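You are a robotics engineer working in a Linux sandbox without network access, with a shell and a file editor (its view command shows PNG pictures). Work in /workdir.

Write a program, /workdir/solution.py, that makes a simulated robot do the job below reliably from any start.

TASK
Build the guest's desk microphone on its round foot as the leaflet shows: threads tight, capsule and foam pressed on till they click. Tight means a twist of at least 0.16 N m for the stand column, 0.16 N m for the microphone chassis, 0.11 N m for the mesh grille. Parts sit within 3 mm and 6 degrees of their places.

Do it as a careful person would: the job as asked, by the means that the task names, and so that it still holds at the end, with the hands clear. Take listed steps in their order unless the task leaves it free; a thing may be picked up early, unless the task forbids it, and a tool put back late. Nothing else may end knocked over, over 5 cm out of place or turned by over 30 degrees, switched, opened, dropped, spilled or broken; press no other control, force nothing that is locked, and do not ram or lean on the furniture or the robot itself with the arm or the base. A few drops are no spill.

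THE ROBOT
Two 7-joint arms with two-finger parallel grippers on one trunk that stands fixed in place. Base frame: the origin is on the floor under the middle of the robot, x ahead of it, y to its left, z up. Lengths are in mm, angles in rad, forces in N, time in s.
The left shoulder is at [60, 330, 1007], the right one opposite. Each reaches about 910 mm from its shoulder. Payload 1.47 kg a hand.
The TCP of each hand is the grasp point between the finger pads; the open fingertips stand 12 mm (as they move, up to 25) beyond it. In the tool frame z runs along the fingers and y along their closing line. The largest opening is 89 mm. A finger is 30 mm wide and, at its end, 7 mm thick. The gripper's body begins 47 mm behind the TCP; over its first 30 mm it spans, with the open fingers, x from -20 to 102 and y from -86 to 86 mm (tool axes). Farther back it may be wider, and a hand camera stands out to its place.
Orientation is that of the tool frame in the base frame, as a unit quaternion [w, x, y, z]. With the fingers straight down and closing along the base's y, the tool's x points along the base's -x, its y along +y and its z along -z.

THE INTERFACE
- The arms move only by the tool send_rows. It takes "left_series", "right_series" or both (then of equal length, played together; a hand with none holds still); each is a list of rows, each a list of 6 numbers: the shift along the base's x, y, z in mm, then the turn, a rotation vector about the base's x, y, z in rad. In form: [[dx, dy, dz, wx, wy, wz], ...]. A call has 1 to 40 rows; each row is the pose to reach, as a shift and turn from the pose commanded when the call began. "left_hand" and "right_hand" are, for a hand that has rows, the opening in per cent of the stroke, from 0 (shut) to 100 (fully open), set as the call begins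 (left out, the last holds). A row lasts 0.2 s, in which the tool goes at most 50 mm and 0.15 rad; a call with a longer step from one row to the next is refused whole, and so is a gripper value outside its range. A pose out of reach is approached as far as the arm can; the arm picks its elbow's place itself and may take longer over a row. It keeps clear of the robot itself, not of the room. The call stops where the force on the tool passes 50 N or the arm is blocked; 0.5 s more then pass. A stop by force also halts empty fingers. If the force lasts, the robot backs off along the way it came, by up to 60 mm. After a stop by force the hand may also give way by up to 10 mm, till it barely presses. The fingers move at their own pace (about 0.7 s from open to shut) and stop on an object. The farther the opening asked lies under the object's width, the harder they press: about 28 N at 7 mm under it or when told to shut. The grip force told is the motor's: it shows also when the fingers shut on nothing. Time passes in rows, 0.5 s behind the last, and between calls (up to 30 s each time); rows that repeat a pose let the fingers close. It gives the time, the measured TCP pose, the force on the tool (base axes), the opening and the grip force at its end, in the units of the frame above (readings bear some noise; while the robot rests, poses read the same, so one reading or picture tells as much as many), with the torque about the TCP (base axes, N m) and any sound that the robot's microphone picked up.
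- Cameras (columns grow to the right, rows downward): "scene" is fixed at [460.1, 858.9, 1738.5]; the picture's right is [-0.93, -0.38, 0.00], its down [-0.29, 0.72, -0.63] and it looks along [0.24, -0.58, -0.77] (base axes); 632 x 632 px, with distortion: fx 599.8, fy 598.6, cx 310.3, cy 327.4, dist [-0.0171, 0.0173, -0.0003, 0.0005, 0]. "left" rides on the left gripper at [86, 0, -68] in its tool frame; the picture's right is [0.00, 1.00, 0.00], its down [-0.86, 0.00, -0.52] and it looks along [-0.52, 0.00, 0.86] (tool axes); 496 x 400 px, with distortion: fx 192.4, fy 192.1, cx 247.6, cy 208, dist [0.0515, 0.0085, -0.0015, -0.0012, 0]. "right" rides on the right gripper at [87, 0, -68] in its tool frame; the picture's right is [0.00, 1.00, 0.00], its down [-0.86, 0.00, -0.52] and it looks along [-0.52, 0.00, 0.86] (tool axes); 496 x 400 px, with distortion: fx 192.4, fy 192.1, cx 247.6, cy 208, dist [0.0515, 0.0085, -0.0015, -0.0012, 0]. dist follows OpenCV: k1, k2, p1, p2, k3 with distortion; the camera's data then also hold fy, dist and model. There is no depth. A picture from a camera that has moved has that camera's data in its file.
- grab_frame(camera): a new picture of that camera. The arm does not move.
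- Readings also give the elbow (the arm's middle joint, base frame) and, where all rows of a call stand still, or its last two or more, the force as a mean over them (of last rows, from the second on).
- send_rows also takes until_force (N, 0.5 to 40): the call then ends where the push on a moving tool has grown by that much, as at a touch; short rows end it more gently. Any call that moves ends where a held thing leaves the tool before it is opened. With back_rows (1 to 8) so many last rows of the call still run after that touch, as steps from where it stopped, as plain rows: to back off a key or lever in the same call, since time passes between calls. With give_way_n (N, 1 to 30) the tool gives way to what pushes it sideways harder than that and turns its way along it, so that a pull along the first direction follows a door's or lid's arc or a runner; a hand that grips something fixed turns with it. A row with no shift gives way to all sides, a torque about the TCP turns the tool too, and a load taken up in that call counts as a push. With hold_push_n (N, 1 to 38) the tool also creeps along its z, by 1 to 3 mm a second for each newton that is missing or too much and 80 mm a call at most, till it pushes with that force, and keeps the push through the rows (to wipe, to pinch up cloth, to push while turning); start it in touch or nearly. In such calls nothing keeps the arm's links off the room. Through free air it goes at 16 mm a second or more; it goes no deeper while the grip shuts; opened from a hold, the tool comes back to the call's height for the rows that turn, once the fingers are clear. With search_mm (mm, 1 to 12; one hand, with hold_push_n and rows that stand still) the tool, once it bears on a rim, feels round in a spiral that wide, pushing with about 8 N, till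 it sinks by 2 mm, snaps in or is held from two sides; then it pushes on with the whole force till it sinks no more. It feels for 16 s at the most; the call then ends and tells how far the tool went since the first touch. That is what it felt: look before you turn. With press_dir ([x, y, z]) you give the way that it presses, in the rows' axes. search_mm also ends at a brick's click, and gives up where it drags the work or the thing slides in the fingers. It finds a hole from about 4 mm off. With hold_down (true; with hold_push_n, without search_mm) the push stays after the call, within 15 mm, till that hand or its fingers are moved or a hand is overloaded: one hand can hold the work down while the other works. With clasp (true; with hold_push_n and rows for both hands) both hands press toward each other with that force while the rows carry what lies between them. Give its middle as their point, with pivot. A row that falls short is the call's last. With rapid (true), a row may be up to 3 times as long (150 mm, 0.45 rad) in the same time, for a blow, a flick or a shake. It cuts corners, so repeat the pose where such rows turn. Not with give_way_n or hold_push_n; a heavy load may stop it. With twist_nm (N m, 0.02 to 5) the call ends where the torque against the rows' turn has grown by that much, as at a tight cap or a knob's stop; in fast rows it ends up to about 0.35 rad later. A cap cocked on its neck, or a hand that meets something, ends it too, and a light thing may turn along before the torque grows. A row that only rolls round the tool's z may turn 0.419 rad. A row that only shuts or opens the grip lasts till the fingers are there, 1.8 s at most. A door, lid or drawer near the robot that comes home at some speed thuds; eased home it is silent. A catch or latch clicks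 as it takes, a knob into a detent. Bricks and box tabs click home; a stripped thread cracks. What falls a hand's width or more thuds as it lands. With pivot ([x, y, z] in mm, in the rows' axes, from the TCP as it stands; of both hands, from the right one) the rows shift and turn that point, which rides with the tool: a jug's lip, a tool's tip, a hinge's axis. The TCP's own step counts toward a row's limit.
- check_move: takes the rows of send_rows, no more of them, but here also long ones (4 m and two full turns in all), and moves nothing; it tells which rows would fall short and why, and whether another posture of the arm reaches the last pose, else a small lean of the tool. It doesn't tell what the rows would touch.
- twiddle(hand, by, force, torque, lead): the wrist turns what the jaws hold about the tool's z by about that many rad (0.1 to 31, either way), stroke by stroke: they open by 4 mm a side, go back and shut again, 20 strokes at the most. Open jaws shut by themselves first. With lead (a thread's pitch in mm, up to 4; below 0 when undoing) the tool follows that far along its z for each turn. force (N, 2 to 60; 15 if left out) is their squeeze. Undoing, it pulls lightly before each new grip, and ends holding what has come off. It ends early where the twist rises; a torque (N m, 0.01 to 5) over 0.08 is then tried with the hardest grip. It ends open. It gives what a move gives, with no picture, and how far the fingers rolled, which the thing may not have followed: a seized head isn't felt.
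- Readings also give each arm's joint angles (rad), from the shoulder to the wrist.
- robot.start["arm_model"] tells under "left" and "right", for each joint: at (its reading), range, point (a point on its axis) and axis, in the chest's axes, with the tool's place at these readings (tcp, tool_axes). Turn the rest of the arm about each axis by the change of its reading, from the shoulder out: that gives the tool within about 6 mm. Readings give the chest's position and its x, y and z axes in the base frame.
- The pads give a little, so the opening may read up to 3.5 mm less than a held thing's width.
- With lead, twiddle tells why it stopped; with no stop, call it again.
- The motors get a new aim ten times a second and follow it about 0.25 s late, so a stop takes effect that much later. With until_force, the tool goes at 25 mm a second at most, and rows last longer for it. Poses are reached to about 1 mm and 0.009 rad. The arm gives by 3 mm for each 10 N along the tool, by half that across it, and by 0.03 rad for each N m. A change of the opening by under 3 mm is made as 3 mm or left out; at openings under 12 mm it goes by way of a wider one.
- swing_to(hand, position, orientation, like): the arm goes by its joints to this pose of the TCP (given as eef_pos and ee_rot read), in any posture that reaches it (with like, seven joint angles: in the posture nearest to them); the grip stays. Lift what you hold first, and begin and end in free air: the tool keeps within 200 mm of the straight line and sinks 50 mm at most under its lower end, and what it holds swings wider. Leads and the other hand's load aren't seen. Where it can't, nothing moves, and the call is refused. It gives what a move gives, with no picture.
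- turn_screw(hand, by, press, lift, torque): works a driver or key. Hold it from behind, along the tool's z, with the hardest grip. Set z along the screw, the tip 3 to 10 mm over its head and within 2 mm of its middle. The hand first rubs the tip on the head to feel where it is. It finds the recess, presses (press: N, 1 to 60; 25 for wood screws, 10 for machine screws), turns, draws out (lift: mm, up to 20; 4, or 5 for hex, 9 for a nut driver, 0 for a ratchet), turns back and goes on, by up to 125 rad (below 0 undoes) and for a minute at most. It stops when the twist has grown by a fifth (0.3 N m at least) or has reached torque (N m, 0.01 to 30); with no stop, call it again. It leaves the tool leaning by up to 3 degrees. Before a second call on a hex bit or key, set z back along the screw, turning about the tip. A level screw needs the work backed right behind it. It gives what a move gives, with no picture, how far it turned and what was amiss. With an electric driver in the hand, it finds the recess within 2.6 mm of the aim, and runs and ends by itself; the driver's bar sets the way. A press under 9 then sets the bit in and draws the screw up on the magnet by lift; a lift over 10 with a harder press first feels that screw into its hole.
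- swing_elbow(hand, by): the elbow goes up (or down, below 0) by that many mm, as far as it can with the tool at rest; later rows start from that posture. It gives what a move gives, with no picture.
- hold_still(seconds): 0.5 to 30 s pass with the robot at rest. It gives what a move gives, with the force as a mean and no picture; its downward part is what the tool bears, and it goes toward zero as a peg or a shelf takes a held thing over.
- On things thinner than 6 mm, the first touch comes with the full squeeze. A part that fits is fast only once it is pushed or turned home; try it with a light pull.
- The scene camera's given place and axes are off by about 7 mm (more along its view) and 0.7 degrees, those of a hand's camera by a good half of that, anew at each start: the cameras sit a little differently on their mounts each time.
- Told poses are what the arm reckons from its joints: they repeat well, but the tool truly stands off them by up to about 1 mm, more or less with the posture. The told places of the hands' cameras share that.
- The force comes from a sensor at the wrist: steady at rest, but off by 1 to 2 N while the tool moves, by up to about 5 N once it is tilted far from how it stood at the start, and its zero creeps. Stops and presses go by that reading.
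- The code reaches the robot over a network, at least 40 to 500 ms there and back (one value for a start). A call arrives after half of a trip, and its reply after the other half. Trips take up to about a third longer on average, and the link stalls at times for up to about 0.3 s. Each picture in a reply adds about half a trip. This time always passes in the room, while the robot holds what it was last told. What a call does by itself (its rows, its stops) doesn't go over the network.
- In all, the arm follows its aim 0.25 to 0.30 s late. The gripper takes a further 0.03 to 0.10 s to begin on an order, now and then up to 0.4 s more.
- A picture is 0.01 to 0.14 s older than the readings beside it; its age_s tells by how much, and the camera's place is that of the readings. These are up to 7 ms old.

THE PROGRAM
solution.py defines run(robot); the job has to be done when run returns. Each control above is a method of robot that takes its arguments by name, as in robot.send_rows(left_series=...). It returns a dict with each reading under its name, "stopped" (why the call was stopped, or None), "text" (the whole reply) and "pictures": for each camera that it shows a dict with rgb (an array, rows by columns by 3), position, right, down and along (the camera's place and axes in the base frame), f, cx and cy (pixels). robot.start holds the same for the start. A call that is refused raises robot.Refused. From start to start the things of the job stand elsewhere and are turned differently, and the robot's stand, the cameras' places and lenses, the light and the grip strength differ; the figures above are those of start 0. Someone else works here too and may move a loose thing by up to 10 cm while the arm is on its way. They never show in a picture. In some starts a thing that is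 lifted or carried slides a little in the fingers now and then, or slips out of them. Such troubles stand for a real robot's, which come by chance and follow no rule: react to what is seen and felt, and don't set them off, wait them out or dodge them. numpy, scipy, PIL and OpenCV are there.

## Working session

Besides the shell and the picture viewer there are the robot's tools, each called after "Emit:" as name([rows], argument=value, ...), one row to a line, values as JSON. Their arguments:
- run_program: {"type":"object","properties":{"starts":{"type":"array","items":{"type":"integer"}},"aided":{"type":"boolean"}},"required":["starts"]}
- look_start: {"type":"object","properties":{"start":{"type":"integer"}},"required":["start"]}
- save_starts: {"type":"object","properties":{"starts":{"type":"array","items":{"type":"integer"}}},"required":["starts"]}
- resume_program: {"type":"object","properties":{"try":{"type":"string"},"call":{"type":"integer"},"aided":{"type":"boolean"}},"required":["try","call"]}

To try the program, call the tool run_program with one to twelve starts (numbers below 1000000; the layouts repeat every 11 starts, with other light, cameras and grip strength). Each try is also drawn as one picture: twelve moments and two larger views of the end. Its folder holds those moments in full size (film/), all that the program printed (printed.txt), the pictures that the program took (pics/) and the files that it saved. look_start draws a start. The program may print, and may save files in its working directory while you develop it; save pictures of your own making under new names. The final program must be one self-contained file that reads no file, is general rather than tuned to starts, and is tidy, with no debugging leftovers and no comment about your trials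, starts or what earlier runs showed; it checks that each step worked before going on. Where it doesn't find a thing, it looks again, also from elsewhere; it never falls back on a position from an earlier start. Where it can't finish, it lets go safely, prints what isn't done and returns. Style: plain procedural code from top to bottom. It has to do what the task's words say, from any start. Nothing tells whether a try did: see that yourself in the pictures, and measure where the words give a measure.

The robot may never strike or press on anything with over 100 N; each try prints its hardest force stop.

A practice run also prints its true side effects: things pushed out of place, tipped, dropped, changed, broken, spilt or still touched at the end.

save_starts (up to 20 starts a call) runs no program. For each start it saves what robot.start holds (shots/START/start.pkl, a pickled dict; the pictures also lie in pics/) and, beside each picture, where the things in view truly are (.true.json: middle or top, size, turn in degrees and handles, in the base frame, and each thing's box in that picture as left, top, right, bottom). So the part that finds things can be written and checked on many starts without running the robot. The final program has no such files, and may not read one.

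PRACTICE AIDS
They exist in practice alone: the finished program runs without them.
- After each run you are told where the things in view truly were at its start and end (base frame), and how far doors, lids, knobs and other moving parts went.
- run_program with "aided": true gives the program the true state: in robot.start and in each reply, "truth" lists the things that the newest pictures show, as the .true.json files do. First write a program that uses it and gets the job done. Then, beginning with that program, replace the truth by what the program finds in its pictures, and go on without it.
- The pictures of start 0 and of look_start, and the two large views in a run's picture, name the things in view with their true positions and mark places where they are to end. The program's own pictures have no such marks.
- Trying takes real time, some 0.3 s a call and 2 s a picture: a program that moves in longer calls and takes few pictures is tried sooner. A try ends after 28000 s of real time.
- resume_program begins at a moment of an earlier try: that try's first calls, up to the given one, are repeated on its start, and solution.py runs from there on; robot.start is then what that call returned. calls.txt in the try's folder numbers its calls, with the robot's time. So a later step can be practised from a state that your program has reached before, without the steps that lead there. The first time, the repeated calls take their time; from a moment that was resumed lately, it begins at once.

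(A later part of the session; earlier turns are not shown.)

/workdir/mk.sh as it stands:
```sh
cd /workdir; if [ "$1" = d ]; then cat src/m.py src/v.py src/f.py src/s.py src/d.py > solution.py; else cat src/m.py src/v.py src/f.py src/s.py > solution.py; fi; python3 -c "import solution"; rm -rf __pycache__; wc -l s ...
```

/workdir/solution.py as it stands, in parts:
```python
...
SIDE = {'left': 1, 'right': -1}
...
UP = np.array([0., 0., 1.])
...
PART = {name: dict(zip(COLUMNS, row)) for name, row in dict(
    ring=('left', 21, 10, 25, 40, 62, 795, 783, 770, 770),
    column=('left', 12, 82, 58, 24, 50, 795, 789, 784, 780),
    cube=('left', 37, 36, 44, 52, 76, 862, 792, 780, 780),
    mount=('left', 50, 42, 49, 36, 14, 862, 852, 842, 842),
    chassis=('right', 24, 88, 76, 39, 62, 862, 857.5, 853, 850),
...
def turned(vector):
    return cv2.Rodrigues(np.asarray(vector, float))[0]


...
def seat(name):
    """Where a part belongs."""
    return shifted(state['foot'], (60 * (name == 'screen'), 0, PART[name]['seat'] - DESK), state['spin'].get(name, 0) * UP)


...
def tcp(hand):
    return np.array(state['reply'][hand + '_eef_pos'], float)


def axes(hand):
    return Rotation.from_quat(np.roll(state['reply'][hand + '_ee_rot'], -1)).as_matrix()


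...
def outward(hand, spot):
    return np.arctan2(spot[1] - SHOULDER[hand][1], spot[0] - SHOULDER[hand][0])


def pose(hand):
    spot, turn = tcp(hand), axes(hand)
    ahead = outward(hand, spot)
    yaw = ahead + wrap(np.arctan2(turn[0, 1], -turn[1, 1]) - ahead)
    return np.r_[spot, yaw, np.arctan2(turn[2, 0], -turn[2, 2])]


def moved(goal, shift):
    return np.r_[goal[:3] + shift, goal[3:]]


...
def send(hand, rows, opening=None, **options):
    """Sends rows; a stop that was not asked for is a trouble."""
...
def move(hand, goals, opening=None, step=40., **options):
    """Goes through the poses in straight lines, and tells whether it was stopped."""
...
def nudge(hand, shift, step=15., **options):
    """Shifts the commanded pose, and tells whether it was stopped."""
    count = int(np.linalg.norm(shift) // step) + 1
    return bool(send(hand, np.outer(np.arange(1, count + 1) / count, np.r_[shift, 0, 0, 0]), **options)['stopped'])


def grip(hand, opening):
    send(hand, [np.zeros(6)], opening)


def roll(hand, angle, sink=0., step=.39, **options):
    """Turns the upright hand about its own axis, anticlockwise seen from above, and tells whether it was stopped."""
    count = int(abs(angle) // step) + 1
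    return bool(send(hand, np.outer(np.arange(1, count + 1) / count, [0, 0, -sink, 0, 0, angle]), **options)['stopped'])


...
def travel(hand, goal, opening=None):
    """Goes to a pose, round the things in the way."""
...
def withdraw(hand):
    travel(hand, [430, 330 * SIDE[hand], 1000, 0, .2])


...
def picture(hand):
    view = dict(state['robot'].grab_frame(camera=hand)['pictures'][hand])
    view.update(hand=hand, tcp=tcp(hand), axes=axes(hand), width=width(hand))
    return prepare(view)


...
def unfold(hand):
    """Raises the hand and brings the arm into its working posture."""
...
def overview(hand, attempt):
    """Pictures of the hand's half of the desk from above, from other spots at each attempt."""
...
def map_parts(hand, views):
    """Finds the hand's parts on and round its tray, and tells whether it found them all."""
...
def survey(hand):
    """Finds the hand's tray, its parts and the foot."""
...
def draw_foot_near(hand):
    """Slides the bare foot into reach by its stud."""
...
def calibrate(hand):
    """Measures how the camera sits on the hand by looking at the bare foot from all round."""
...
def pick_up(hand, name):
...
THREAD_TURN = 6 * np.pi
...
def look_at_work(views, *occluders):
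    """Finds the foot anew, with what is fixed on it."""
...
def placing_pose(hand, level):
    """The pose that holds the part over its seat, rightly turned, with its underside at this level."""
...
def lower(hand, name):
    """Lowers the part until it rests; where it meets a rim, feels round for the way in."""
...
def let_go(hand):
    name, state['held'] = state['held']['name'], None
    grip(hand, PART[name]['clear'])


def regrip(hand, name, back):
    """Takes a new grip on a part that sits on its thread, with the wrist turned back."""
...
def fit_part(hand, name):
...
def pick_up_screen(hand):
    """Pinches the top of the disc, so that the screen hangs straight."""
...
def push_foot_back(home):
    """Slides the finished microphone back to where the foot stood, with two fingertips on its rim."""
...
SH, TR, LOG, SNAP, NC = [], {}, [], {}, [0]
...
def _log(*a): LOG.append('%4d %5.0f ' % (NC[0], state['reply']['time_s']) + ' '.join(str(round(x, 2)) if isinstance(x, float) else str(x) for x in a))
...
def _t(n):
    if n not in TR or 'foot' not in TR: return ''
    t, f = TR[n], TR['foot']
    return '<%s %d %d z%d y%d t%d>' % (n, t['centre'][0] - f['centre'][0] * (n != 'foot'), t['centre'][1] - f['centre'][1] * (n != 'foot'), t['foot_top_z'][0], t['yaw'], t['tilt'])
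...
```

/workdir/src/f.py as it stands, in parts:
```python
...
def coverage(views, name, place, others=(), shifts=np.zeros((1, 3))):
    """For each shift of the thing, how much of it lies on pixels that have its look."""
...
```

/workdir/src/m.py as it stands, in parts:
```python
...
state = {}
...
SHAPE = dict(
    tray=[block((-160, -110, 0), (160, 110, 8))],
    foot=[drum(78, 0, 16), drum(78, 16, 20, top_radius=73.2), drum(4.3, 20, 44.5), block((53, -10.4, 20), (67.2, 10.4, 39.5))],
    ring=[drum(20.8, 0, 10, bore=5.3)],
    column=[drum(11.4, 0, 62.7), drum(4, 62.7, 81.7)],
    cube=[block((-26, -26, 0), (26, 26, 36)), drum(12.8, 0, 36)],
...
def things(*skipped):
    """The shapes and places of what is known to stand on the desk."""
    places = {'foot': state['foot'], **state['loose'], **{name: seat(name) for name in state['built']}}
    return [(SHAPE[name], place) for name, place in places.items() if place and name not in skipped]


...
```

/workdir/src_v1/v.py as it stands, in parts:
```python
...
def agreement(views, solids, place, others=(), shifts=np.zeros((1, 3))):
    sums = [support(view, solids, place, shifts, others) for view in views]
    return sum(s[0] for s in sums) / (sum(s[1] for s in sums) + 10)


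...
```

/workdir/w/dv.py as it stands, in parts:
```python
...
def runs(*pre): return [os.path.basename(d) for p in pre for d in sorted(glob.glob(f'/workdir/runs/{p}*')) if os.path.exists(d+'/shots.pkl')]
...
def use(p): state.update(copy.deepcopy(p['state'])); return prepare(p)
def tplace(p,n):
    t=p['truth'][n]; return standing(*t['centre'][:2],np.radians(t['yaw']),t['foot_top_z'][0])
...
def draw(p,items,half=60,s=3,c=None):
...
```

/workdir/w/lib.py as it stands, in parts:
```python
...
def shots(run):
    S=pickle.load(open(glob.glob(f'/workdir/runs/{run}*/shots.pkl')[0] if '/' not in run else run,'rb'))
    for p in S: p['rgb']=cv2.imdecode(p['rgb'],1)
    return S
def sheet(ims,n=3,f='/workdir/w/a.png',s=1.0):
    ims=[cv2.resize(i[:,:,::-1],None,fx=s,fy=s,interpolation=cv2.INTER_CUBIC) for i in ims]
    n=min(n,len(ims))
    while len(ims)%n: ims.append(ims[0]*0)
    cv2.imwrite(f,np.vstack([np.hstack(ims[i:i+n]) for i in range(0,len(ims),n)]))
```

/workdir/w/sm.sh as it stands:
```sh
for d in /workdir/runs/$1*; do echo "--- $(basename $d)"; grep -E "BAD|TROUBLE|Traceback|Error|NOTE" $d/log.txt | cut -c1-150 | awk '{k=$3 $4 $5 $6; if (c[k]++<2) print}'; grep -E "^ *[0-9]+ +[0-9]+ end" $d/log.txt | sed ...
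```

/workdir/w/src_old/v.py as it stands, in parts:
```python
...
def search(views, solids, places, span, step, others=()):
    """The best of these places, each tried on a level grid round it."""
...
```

```bash
cd /workdir; cat > w/tq.py <<'E'
import re,sys,glob
for f in sorted(glob.glob(f'/workdir/runs/{sys.argv[1]}*/log.txt')):
    L=open(f).read().split('=====')
    for b in L[1:]:
        n=b.split()[0]
        if n in sys.argv[2:]:
            e=re.search(r'lowered.* y(-?\d+) t',b)
            if not e: continue
            e=int(e[1]); o=[]
            for m in re.finditer(r'screw_down/roll [lr] 1 .*?\] (-?[\d.]+) w (.*)',b):
                ys=[int(y) for y in re.findall(r' y(-?\d+) t',m[2])]
                a=(e-ys[0]+180)%360-180
                if a>-3 or len(o): o.append(f'{a}:{round(float(m[1])*100)}'+(f'({-ys[1]},{-ys[2]})' if len(ys)>1 and len(o)%3==0 else ''))
            print(f[23:25],n,e,' '.join(o[-24:]))
E
python3 w/tq.py 019 column;  python3 w/tq.py 019 chassis; python3 w/tq.py 019 grille
```

```text
34 column -92 0:12 1:12 2:15 4:13 5:18 6:22 8:21 9:32
35 column -81 0:2 4:5 6:6 7:5 8:12 10:14 11:21 12:23 13:29
36 column -91 -1:3 4:4 8:13 9:13 10:19 10:18 11:25 12:23 13:22
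37 column -88 18:18 19:12 20:4 21:20 22:23 24:4 25:8 26:10 27:6 28:20 29:23 30:21 32:-1 32:25 33:21 34:21 35:14 36:22 37:21 37:22 38:21 38:24 38:24 38:26
38 column -88 1:0 5:4 9:15 11:9 12:14 14:12 15:10 17:14 18:18 19:18 20:27 20:30
39 column -86 1:9 2:10 3:13 5:12 6:19 7:23 8:27 8:28
40 column -90 0:4 5:4 9:7 11:7 12:9 13:11 15:19 16:18 17:17 18:30 19:25
41 column -95 0:7 2:2 3:7 4:13 6:8 7:17 8:18 9:24 9:26
42 column -93 -2:6 0:10 1:10 3:11 4:15 5:17 6:18 8:15 9:11 10:21 10:17 10:22 10:25 10:30
43 column -81 0:4 5:9 6:8 8:9 9:12 10:16 12:13 13:18 14:23 15:18 15:28 16:25
44 column -83 -2:6 -1:9 1:11 2:6 4:7 5:15 6:18 8:26 9:28
34 chassis -73 0:5(90,104) 2:5 3:6 4:5(90,104) 6:6 7:8 9:9(91,104) 10:8 11:9 13:11(92,105) 14:18 15:14 17:14(93,106) 18:19 20:19 21:21(95,107) 23:26 24:28
35 chassis -73 0:7(86,94) 1:7 3:8 4:9(87,94) 6:10 7:12 8:10(87,94) 10:12 11:17 13:17(88,95) 14:16 15:22 17:25(89,95) 18:24
36 chassis -73 -2:3(86,104) 0:4 1:6 3:7(86,104) 4:7 6:8 7:8(87,104) 8:12 10:11 11:11(87,104) 13:18 14:19 15:18(88,104) 16:24 17:22 18:28(89,105)
37 chassis -73 0:7(85,126) 1:7 3:9 4:9(85,126) 6:12 7:13 9:13(86,127) 10:16 11:18 13:15(87,127) 14:20 15:21 16:24(88,127) 18:28 19:31
38 chassis -73 0:4(86,108) 1:5 3:9 4:10(86,108) 6:10 7:8 8:10(86,108) 10:12 11:17 12:13(87,108) 14:14 15:24 17:24(88,109)
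40 chassis -75 -1:6(88,110) 1:5 2:5 3:6(89,110) 5:7 6:8 8:9(89,110) 9:10 10:12 12:15(90,110) 13:12 15:17 16:18(92,111) 18:26 19:18 20:19(95,114) 22:20 23:35
41 chassis -73 0:4(89,104) 4:5 6:8 7:12(91,106) 8:9 10:9 11:11(92,107) 13:13 14:14 16:16(93,108) 17:18 18:17 20:19(95,109) 21:23 22:26 23:31(96,109)
42 chassis -72 0:5(85,103) 2:7 3:7 4:8(85,104) 6:10 7:9 9:11(86,104) 10:19 11:19 13:15(87,104) 14:16 15:22 17:15(88,105) 18:24 19:30 21:29(89,106)
43 chassis -72 1:6(85,97) 2:8 3:8 5:9(85,97) 6:11 8:-4 9:13(85,97) 10:15 11:16 13:19(86,97) 14:19 16:16 17:20(89,99) 18:10 20:24 21:22(91,101) 22:29
44 chassis -73 0:8(87,92) 2:6 3:8 4:7(87,92) 6:9 7:13 9:9(88,93) 10:12 11:13 13:14(89,94) 14:14 16:16 17:18(91,95) 18:16 20:20 21:21(94,97) 22:24 24:23
34 grille -90 1:6 2:8 4:11 5:9 6:13 8:13 9:13 11:14 12:14 14:11 15:17 16:19 18:19
35 grille -92 1:7 2:9 3:9 5:9 6:12 8:11 9:13 10:13 12:15 13:15 15:18 16:18 17:22
36 grille -65 -1:7 1:7 2:7 4:11 5:13 7:12 8:13 9:15 11:14 12:16 13:17 15:16 16:21 18:22
38 grille -90 -1:1 4:9 5:10 7:10 8:11 10:13 11:14 12:19 14:17
40 grille -95 0:7 1:8 3:10 4:12 6:12 7:13 9:12 10:18 11:16 13:20 14:20 16:20
43 grille 24 0:7 2:8 3:10 4:13 6:11 7:12 9:14 10:15 11:21 12:17 14:19
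44 grille -95 2:9 3:10 4:11 6:12 7:12 8:13 10:16 11:15 13:15 14:20 16:19 17:24
```

```bash
cd /workdir; sed -n '/===== column/,/===== cube/p' runs/019_start37/log.txt | sed 's/ q \[[^]]*\]//; s/\[.stopped.*//; s/fit_part.screw_down//' | cut -c6-125 | awk 'NR>8 && (NR<28 || NR%3==0)'; cd w; cat > t6.py <<'E'
from dv import *
for r in runs('019'):
    S=pickle.load(open(f'/workdir/runs/{r}/shots.pkl','rb'))
    print(r[-2:],[(p['state'].get('doing','')[:3],*[int(p['truth'][n]['yaw']) for n in ('foot','column','cube','mount')]) for p in S if p['tag']=='seen_in_seat' and p['state']['doing'] in('ring','column','mount','chassis','grille')])
E
python3 t6.py
```

```text
  164 hold column 23.9 [-1.6  0. ] [-0.1 -0.  58.3] [0.6 0.  0.1 0. ]
  164    . fit_part/pick_up/nudge l 5 [633.7 218.6 860.4] F [ 0.4  0.2 -0.9] -0.01 w 23.9 <column 5 267 z802 y-89 t1>  
  166    . bring_over/travel/move l 12 [628.2 -47.9 869. ] F [ 0.6 -0.1 -0.8] 0.0 w 23.9 <column 0 1 z811 y-89 t1>  
  170 held 25 [-0.1  0.  57. ] [1.3 0.1 1.  0. ]
  170 work [25] [628.  -47.8 750. ] [ 0.   1.2  0.  -0.5]
  170    . fit_part/bring_over/move l 1 [628.1 -47.9 868.1] F [ 0.5 -0.2 -0.6] 0.01 w 23.9 <column -1 1 z810 y-89 t1>  
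  171    . fit_part/lower/move l 3 [628.  -47.7 855.1] F [ 0.5  0.1 -0.8] 0.01 w 23.9 <column -1 1 z797 y-88 t1>  
  172    . fit_part/lower/nudge l 3 [627.5 -48.  847.7] F [ 0.9 -1.1 -1.1] 0.01 w 23.9 <column -1 1 z789 y-88 t1>  
  174    . fit_part/lower/nudge l 8 [628.6 -48.  842.6] F [ 0.8 -0.3  0.2] 0.01 w 23.9 <column 0 0 z784 y-88 t0>  
  176 lowered [ 0.4 -0.2  5.6] <column 0 0 z784 y-88 t0> False
  176    . /roll l 5 [627.6 -47.5 842. ] F [-2.3  2.7  0.5] 0.0 w 23.9 <column 0 0 z784 y-180 t0>  
  178    . room/regrip/grip l 1 [627.6 -47.4 842. ] F [ 0.4  0.1 -0.2] 0.01 w 38.0 <column 0 0 z784 y-180 t0>  
  180    . room/regrip/roll l 13 [628.  -48.2 842.2] F [ 0.4  0.1 -0.1] 0.0 w 38.0 <column 0 0 z784 y-180 t0>  
  183    . room/regrip/grip l 1 [628.5 -48.3 841.9] F [2.3 0.2 0.2] 0.03 w 23.9 <column 0 0 z784 y-180 t0>  
  185    . /roll l 13 [629.2 -47.2 840.9] F [2.4 0.6 0.3] 0.02 w 23.9 <column 0 0 z783 y-107 t0>  
  188    . room/regrip/grip l 1 [628.  -48.5 840.9] F [0.3 0.  0.2] 0.01 w 38.0 <column 0 0 z783 y-106 t0>  
  189    . room/regrip/roll l 13 [628.2 -48.1 841.1] F [0.3 0.2 0.1] 0.01 w 38.0 <column 0 0 z783 y-106 t0>  
  193    . room/regrip/grip l 1 [628.3 -48.3 841.6] F [0.6 0.1 0.3] 0.01 w 23.9 <column 0 0 z783 y-106 t0>  
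  194    . /roll l 13 [629.1 -47.5 840.2] F [2.3 0.4 0.4] 0.03 w 23.9 <column 0 0 z782 y-33 t0>  
  202    . room/regrip/grip l 1 [628.4 -48.5 840.9] F [1.1 0.3 0.1] 0.01 w 23.6 <column 0 0 z782 y-33 t0>  
  208    . room/regrip/roll l 13 [628.4 -48.4 840. ] F [ 0.9 -0.4  0.2] 0.0 w 38.0 <column 0 0 z780 y40 t0>  
  216    . /grip l 1 [629.  -47.1 835.3] F [ 0.4 -0.1  0.2] 0.01 w 33.8 <column 0 0 z780 y-74 t0>  
  220    .  l 1 [629.  -47.2 835.6] F [ 0.3 -0.1  0.1] 0.01 w 33.8 <column 0 0 z780 y-74 t0>  
  223    .  l 1 [629.  -47.2 835.5] F [ 0.2 -0.1  0.2] 0.01 w 33.8 <column 0 0 z780 y-74 t0>  
  227    . /roll l 1 [629.  -47.1 835.5] F [ 1.   2.5 -5.9] 0.06 w 23.6 <column 0 0 z780 y-83 t0>  
  230    . /roll l 1 [629.1 -47.  835.5] F [ 2.8  2.  -6.1] 0.11 w 23.6 <column 0 0 z780 y-90 t0>  
  233    . /roll l 1 [628.9 -47.  835.5] F [ 2.4  2.4 -5.9] 0.15 w 23.6 <column 0 0 z780 y-94 t0>  
  236    . /roll l 1 [628.7 -47.5 835.5] F [ 3.2  1.7 -5.9] 0.19 w 23.6 <column 0 0 z780 y-98 t0>  
  239    . /roll l 1 [627.7 -47.6 835.7] F [-0.9  2.3 -6.8] 0.22 w 23.6 <column 0 0 z780 y-100 t0>  
  242    . /roll l 1 [628.1 -48.  835.7] F [ 0.5  0.  -8.8] 0.22 w 23.6 <column 0 0 z780 y-104 t0>  
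  245    . /roll l 1 [627.7 -47.8 835.8] F [ 1.2 -0.3 -8.4] 0.12 w 23.6 <column 0 0 z780 y-107 t0>  
  248    . /roll l 1 [627.9 -47.8 835.9] F [ 0.5 -0.9 -9.6] 0.23 w 23.9 <column 0 0 z780 y-110 t0>  
  251    . /roll l 1 [628.2 -48.  836. ] F [-0.5  1.  -7.3] 0.1 w 23.9 <column 0 0 z780 y-114 t0>  
  254    . /roll l 1 [628.4 -47.8 836.1] F [ 0.5 -0.2 -9. ] 0.23 w 23.9 <column 0 0 z780 y-117 t0>  
  257    . /roll l 1 [628.5 -48.  836.1] F [ 0.3 -0.1 -8.6] 0.25 w 23.9 <column 0 0 z780 y-120 t0>  
  260    . /roll l 1 [627.9 -48.1 836. ] F [ 0.1 -0.3 -8.8] 0.14 w 23.9 <column 0 0 z780 y-123 t0>  
  263    . /roll l 1 [627.9 -47.9 836.2] F [ 0.5 -1.5 -9.5] 0.22 w 23.9 <column 0 0 z780 y-125 t0>  
  266    . /roll l 1 [628.2 -47.8 836.3] F [-0.2 -0.2 -6.1] 0.24 w 23.9 <column 0 0 z780 y-126 t0>  
  270    . fit_part/rise_from/nudge l 5 [627.7 -48.3 900.2] F [ 0.3 -0.1  0. ] 0.0 w 50.2 <column 0 0 z780 y-126 t0>  
  272 ===== cube
34 [('rin', -91, -92, -92, -92), ('col', -91, -101, -92, -92), ('mou', -91, -101, -91, -87), ('cha', -94, -109, -95, -97), ('gri', -94, -109, -95, -98)]
35 [('rin', -90, -85, -85, -85), ('col', -90, -94, -85, -85), ('mou', -90, -94, -89, -86), ('cha', -90, -95, -90, -89), ('gri', -90, -96, -90, -91)]
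36 [('rin', -90, -94, -94, -94), ('col', -90, -104, -94, -94), ('mou', -90, -104, -90, -86), ('cha', -90, -105, -90, -89), ('gri', -90, -106, -90, -91)]
37 [('rin', -89, -89, -89, -89), ('col', -115, -126, -89, -89), ('mou', -115, -126, -89, -85), ('cha', -115, -128, -89, -89)]
38 [('rin', -90, -88, -88, -88), ('col', -90, -109, -88, -88), ('mou', -90, -109, -90, -86), ('cha', -90, -109, -90, -88), ('gri', -90, -109, -90, -88)]
39 [('rin', -90, -86, -86, -86), ('col', -90, -94, -86, -86), ('mou', -90, -94, -91, -88)]
40 [('rin', -92, -91, -91, -91), ('col', -92, -109, -91, -91), ('mou', -92, -109, -91, -88), ('cha', -93, -115, -93, -96), ('gri', -94, -116, -94, -98)]
41 [('rin', -90, -95, -95, -95), ('col', -91, -104, -95, -95), ('mou', -91, -104, -92, -88), ('cha', -91, -110, -92, -96)]
42 [('rin', -90, -94, -94, -94), ('col', -90, -103, -94, -94), ('mou', -90, -103, -90, -85), ('cha', -90, -106, -91, -89)]
43 [('rin', -90, -85, -85, -85), ('col', -90, -97, -85, -85), ('mou', -90, -97, -89, -85), ('cha', -90, -102, -89, -92), ('gri', -90, -102, -89, -92)]
44 [('rin', -90, -87, -87, -87), ('col', -91, -92, -87, -87), ('mou', -91, -92, -91, -86), ('cha', -91, -98, -92, -95), ('gri', -91, -99, -92, -96)]
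```

```bash
cd /workdir; grep -h -B2 "left the tool" runs/019*/log.txt | sed 's/ q \[[^]]*\]//' | cut -c6-170 | grep -v push_foot | head -12; cd w; cat > t6.py <<'E'
from dv import *
ims=[]
for r,n,k in ('019_start37','capsule',1),('019_start41','capsule',1),('019_start36','capsule',0),('019_start39','chassis',0),('019_start39','chassis',1),('019_start36','grille',0):
    S=shots(r); p=use([p for p in S if p['tag']=='approach' and p['state']['doing']==n][k]); pl=tplace(p,n)
    print(r,n,agreement([p],SHAPE[n],pl,things(n)),coverage([p],n,pl,things(n)),state['mount']['right'])
    ims.append(draw(p,[(n,pl)],80,2))
sheet(ims,3)
E
python3 t6.py; grep -h " cal " ../runs/019*/log.txt | cut -c12-
```

```text
  384    . pick_up/take_hold/grip r 1 [ 591.6 -310.1  818.3] F [-3.8 -0.2  2.4] -0.06 w 2.4 <board 9 -366 z754 y-91 t2>  
  385 hold board 2.4 [-1.6 -0. ] [ 0.3 -0.  64.3] [0.2 1.8 0.  0.5]
  385    . fit_part/pick_up/nudge r 5 [ 593.  -310.4  866.8] F [0.1 0.1 0.3] 0.0 w 0.0 <board 11 -366 z754 y-91 t4>  ['stopped in row 5 (right hand): the held thing 

  602    . pick_up/take_hold/grip r 1 [ 694.6 -312.5  794.8] F [-0.3 -0.3  0.4] 0.0 w 56.4 <foam 113 -366 z754 y-90 t0>  
  603 hold foam 56.4 [2.6 0. ] [-0.1 -0.  40.8] [-0.6 -0.4  0.   0. ]
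  603    . fit_part/pick_up/nudge r 5 [ 694.4 -312.2  829. ] F [-0.4 -0.3  0.4] 0.0 w 56.8 <foam 112 -366 z754 y-90 t0>  ['stopped in row 4 (right hand): the held th



  290    . pick_up/take_hold/grip r 1 [ 618.7 -195.6  830.1] F [-0.1  0.2  0.6] 0.01 w 39.1 <chassis 8 -200 z754 y-88 t0>  
  292 hold chassis 39.1 [0. 0.] [-0.7  0.  76. ] [-0.7  0.4  0.1 -0.1]
019_start37 capsule [0.5] [0.4] [ 1.74 -0.52 -3.43  0.   -0.01 -0.  ]
019_start41 capsule [0.34] [0.37] [ 0.06  1.6  -8.55  0.    0.    0.  ]
019_start36 capsule [0.42] [0.3] [ 0.32 -0.94  1.13 -0.   -0.   -0.  ]
019_start39 chassis [0.33] [0.91] [ 3.35 14.57 -9.39 -0.02 -0.   -0.  ]
019_start39 chassis [0.3] [0.88] [ 3.35 14.57 -9.39 -0.02 -0.   -0.  ]
019_start36 grille [0.35] [0.82] [ 0.32 -0.94  1.13 -0.   -0.   -0.  ]
cal right [-1.1 -2.1  8.6] [ 0.3 -0.2  0.  -0.5] <foot 583 50 z750 y-91 t0>
cal left [-1.  -0.7 -1.6] [ 0.3  0.1 -0.  -0.1] <foot 583 50 z750 y-91 t0>
cal right [-4.1  4.   5. ] [ 0.6 -0.5  0.  -0.1] <foot 620 0 z750 y-90 t0>
cal left [-1.8 -0.4 -0.8] [ 0.6 -1.1 -0.  -0.2] <foot 620 0 z750 y-90 t0>
cal right [ 0.3 -0.9  1.1] [-0.5 -0.7  0.  -0.1] <foot 616 1 z750 y-90 t0>
cal left [1.7 4.  3.6] [ 0.  -0.3  0.  -0.1] <foot 616 1 z750 y-90 t0>
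cal right [ 1.7 -0.5 -3.4] [-0.8  0.1 -0.  -0.3] <foot 628 -49 z750 y-89 t0>
cal left [-0.4 -0.   1.6] [ 0.2  1.3  0.  -0.6] <foot 628 -49 z750 y-89 t0>
cal right [-4.6 -1.   2.1] [ 0.2 -0.3  0.  -0.1] <foot 588 43 z750 y-90 t0>
cal left [-1.9  0.7 -1.8] [-0.5 -0.5 -0.  -0.7] <foot 588 43 z750 y-90 t0>
cal right [ 3.3 14.6 -9.4] [-1.4  0.3 -0.  -1.8] <foot 579 53 z750 y-90 t0>
cal left [ 1.4 -0.9  4.5] [-0.8  0.   0.  -0.3] <foot 579 53 z750 y-90 t0>
cal right [-0.8  4.5  6.8] [ 0.4 -0.6  0.  -0.5] <foot 587 46 z750 y-92 t0>
cal left [-4.2  4.8 -7.1] [ 0.2 -0.2 -0.  -0. ] <foot 587 46 z750 y-92 t0>
cal right [ 0.1  1.6 -8.6] [-0.8 -0.3 -0.  -0.2] <foot 588 48 z750 y-90 t0>
cal left [-1.8  2.1  6.2] [-0.5  0.5  0.  -0.3] <foot 588 48 z750 y-90 t0>
cal right [ 3.1 -0.3 -1.6] [-0.4 -0.2 -0.   0.1] <foot 631 -48 z750 y-90 t0>
cal left [ 0.8 -4.  -6.5] [-0.2  0.3 -0.   0.2] <foot 631 -48 z750 y-90 t0>
cal right [4.3 0.  0.1] [-0.4 -0.2  0.   0.4] <foot 612 3 z750 y-90 t0>
cal left [-3.9 -1.  -0.4] [0.2 1.4 0.  0.8] <foot 612 3 z750 y-90 t0>
cal right [-2.5 -1.8  3.9] [ 0.3  0.6  0.  -0.1] <foot 622 -4 z750 y-90 t0>
cal left [-0.5 -0.4  0. ] [-0.2 -0.7 -0.  -0.3] <foot 622 -4 z750 y-90 t0>
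```

View /workdir/w/a.png

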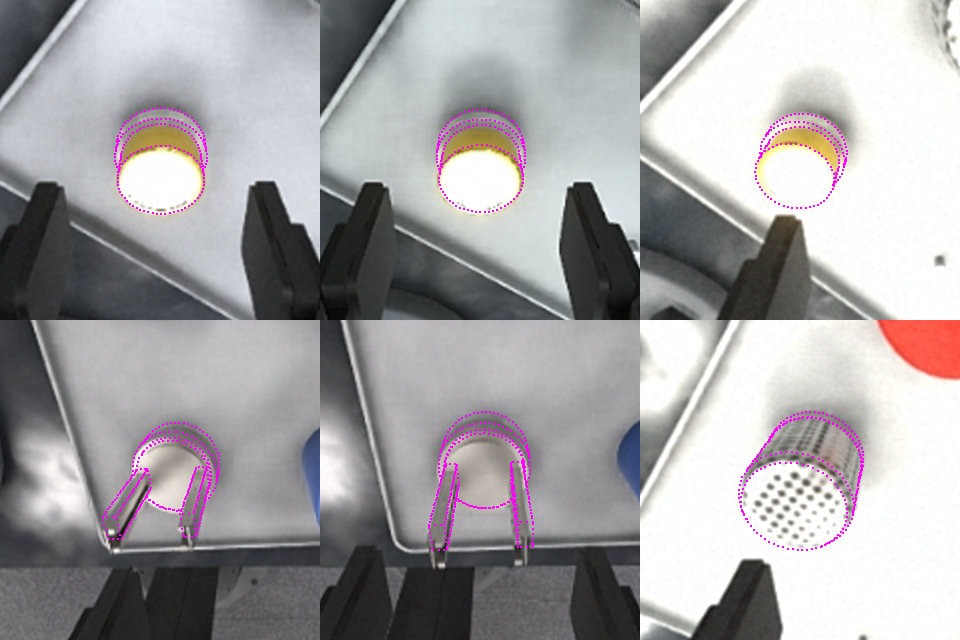

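```bash
cd /workdir
cat > w/x3.py <<'E'
def bear(hand, zero, push):
    for _ in range(4):
        miss = push - (state['reply'][hand + '_ft_force'][2] - zero)
        if abs(miss) < 2: break
        nudge(hand, -miss / 2.5 * UP)
LIM = {}
def screw_down(hand, name):
    ahead = outward(hand, seat(name)[1])
    if abs(pose(hand)[4]) > .03:
        let_go(hand); move(hand, np.r_[seat(name)[1][:2], PART[name]['touch'] + PART[name]['grip'], pose(hand)[3], 0]); regrip(hand, name, 0)
    def room(needed):
        if pose(hand)[3] - needed < ahead - 2.6:
            regrip(hand, name, np.pi if name == 'chassis' else ahead + 2.4 - pose(hand)[3])
        return pose(hand)[3] - ahead + 2.6
    left = THREAD_TURN - .5
    while left > .05:
        stroke = min(left, room(min(left, 1)))
        roll(hand, -stroke, .17 * stroke); left -= stroke
    room(2)
    grip(hand, PART[name]['held'] + 10); [grip(hand, None) for _ in range(3)]; fz = state['reply'][hand + '_ft_force'][2]
    grip(hand, 0); bear(hand, fz, 8)
    felt = [0.] * 8; o = []
    for k in range(60):
        roll(hand, -.025); felt.append(state['reply'][hand + '_torque'][2])
        o.append('%d:%d' % (-TR[name]['yaw'], 100 * felt[-1]) + ('(%d,%d,%d,F%d)' % (-TR['foot']['yaw'], -TR['column']['yaw'], -TR['mount' if name != 'grille' else 'chassis']['yaw'], state['reply'][hand + '_ft_force'][2]) if k % 5 == 0 else ''))
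        if 'crack' in state['reply']['text']: o.append('CRACK'); break
        if np.mean(felt[-3:]) > LIM[name]: break
    _log('NOTE', name, *o)
    grip(hand, PART[name]['clear'])
def build():
    for hand in SIDE: unfold(hand)
    views = {'left': survey('left')}; withdraw('left'); views['right'] = survey('right')
    lay = {534: 1, 576: 2, 635: 3, 614: 3, 506: 3}.get(int(TR['ring']['centre'][0]), 4)
    home = state['foot'][1]
    draw_foot_near('right'); calibrate('right'); withdraw('right'); calibrate('left')
    for hand in SIDE: map_parts(hand, views[hand])
    if lay < 3:
        LIM.update(dict(column=.35, chassis=.8, grille=.7) if lay == 1 else dict(column=.35, chassis=.35, grille=.3))
        for name in ('column chassis grille' if lay == 1 else 'ring column mount chassis').split():
            if name == 'chassis': withdraw('left')
            fit_part(PART[name]['hand'], name); state['built'].append(name)
        if lay == 2:
            h = 'right'; state['doing'] = 'mount'; c = seat('mount')[1]
            a = np.radians(TR['mount']['yaw']) - np.pi / 2
            hold = np.r_[c + turned(a * UP) @ [48, 0, 59], a + np.pi * 1.5, 0]
            move(h, moved(hold, 75 * UP), 14); move(h, hold, step=5, until_force=5); picture(h); grip(h, 0)
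            for d in [-.02] * 5 + [.02] * 8:
                send(h, [[0, 0, 0, 0, 0, d]], pivot=((c - tcp(h)) * [1, 1, 0]).tolist()); _log('NOTE', d, np.array(state['reply'][h + '_ft_force']), *[TR[n]['yaw'] for n in ('foot', 'column', 'mount', 'chassis')])
            grip(h, 14); nudge(h, 75 * UP)
    if lay == 3:
        withdraw('left'); push_foot_back(home); state['foot'] = (state['foot'][0], home)
        hand, other = 'left', 'right'; state['doing'] = 'screen'
        travel(other, np.r_[seat('screen')[1] + turned(1.4 * UP) @ [-125, 0, 90], 1.4, .7], 60); look_at_work([picture(other)])
        globals()['SCREEN_PITCH'] = .65
        pick_up_screen(hand)
        goal, turn = placing_pose(hand, PART['screen']['mouth'] + 17), state['foot'][0]
        move(hand, [moved(goal, turn @ shift) for shift in ((-115, -88, 0), (-20, -88, 0), (12, -60, 0), (6, 0, 0))], step=15)
        picture(other); picture(hand)
        move(hand, placing_pose(hand, PART['screen']['mouth'] + 10), step=5)
        lower(hand, 'screen'); state['held'] = None; up = pose(hand); o = []
        for k, (dy, dz, first) in enumerate([(0, 0, 12.5), (0, 0, 17), (0, -3, 12.5), (0, 1, 12.5), (1.5, 0, 12.5), (-1.5, 0, 12.5), (0, 0, 12.5), (0, 0, 17)]):
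            if k: grip(hand, 0); move(hand, moved(up, [0, dy, 2])); move(hand, moved(up, [0, dy, dz]))
            a = _t('screen'); send(hand, [np.zeros(6)] * 8, first); b = _t('screen'); send(hand, [np.zeros(6)] * 30, 30); _log('NOTE', dy, dz, first, tcp(hand) - up[:3], a, b, _t('screen'))
        nudge(hand, -60 * axes(hand)[:, 2]); picture(hand); picture(other)
        nudge(hand, [-60, 0, -30]); picture(hand); state['robot'].hold_still(hand='left', seconds=20) if 0 else [send(hand, [np.zeros(6)] * 40) for _ in range(4)]; _log('NOTE', _t('screen'))
    if lay == 4:
        rng = np.random.default_rng(int(TR['ring']['centre'][1]))
        for name in list(PART)[:-1]:
            h = PART[name]['hand']; state['doing'] = name
            if name == 'chassis': overview('left', 0); withdraw('left')
            try:
                pick_up(h, name); a = pose(h); b = placing_pose(h, max(PART[name]['mouth'], 884 * (h == 'right')) + 16); u = rng.uniform(.15, .7)
                move(h, a + (b - a) * u, step=25); state['held'] = None; z = _t(name)
                move(h, a + (b - a) * (u + .25), PART[name]['clear'], step=20); picture(h); send(h, [np.zeros(6)] * 15)
                _log('NOTE', 'drop', z, _t(name)); c = np.array(TR[name]['centre'])
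                if c[2] > 740 and c[0] < 780:
                    for d in [-60, -40, 200], [-20, 30, 130]: move(h, np.r_[c + d, 0, .25], 80); picture(h)
                    nudge(h, 70 * UP)
            except Trouble as e: _log('NOTE', name, e); state['held'] = None; nudge(h, 60 * UP)
        overview('right', 0)
E
sh mk.sh d; cat w/x3.py >> solution.py; python3 -c "import solution"
```

```text
1215 solution.py
```

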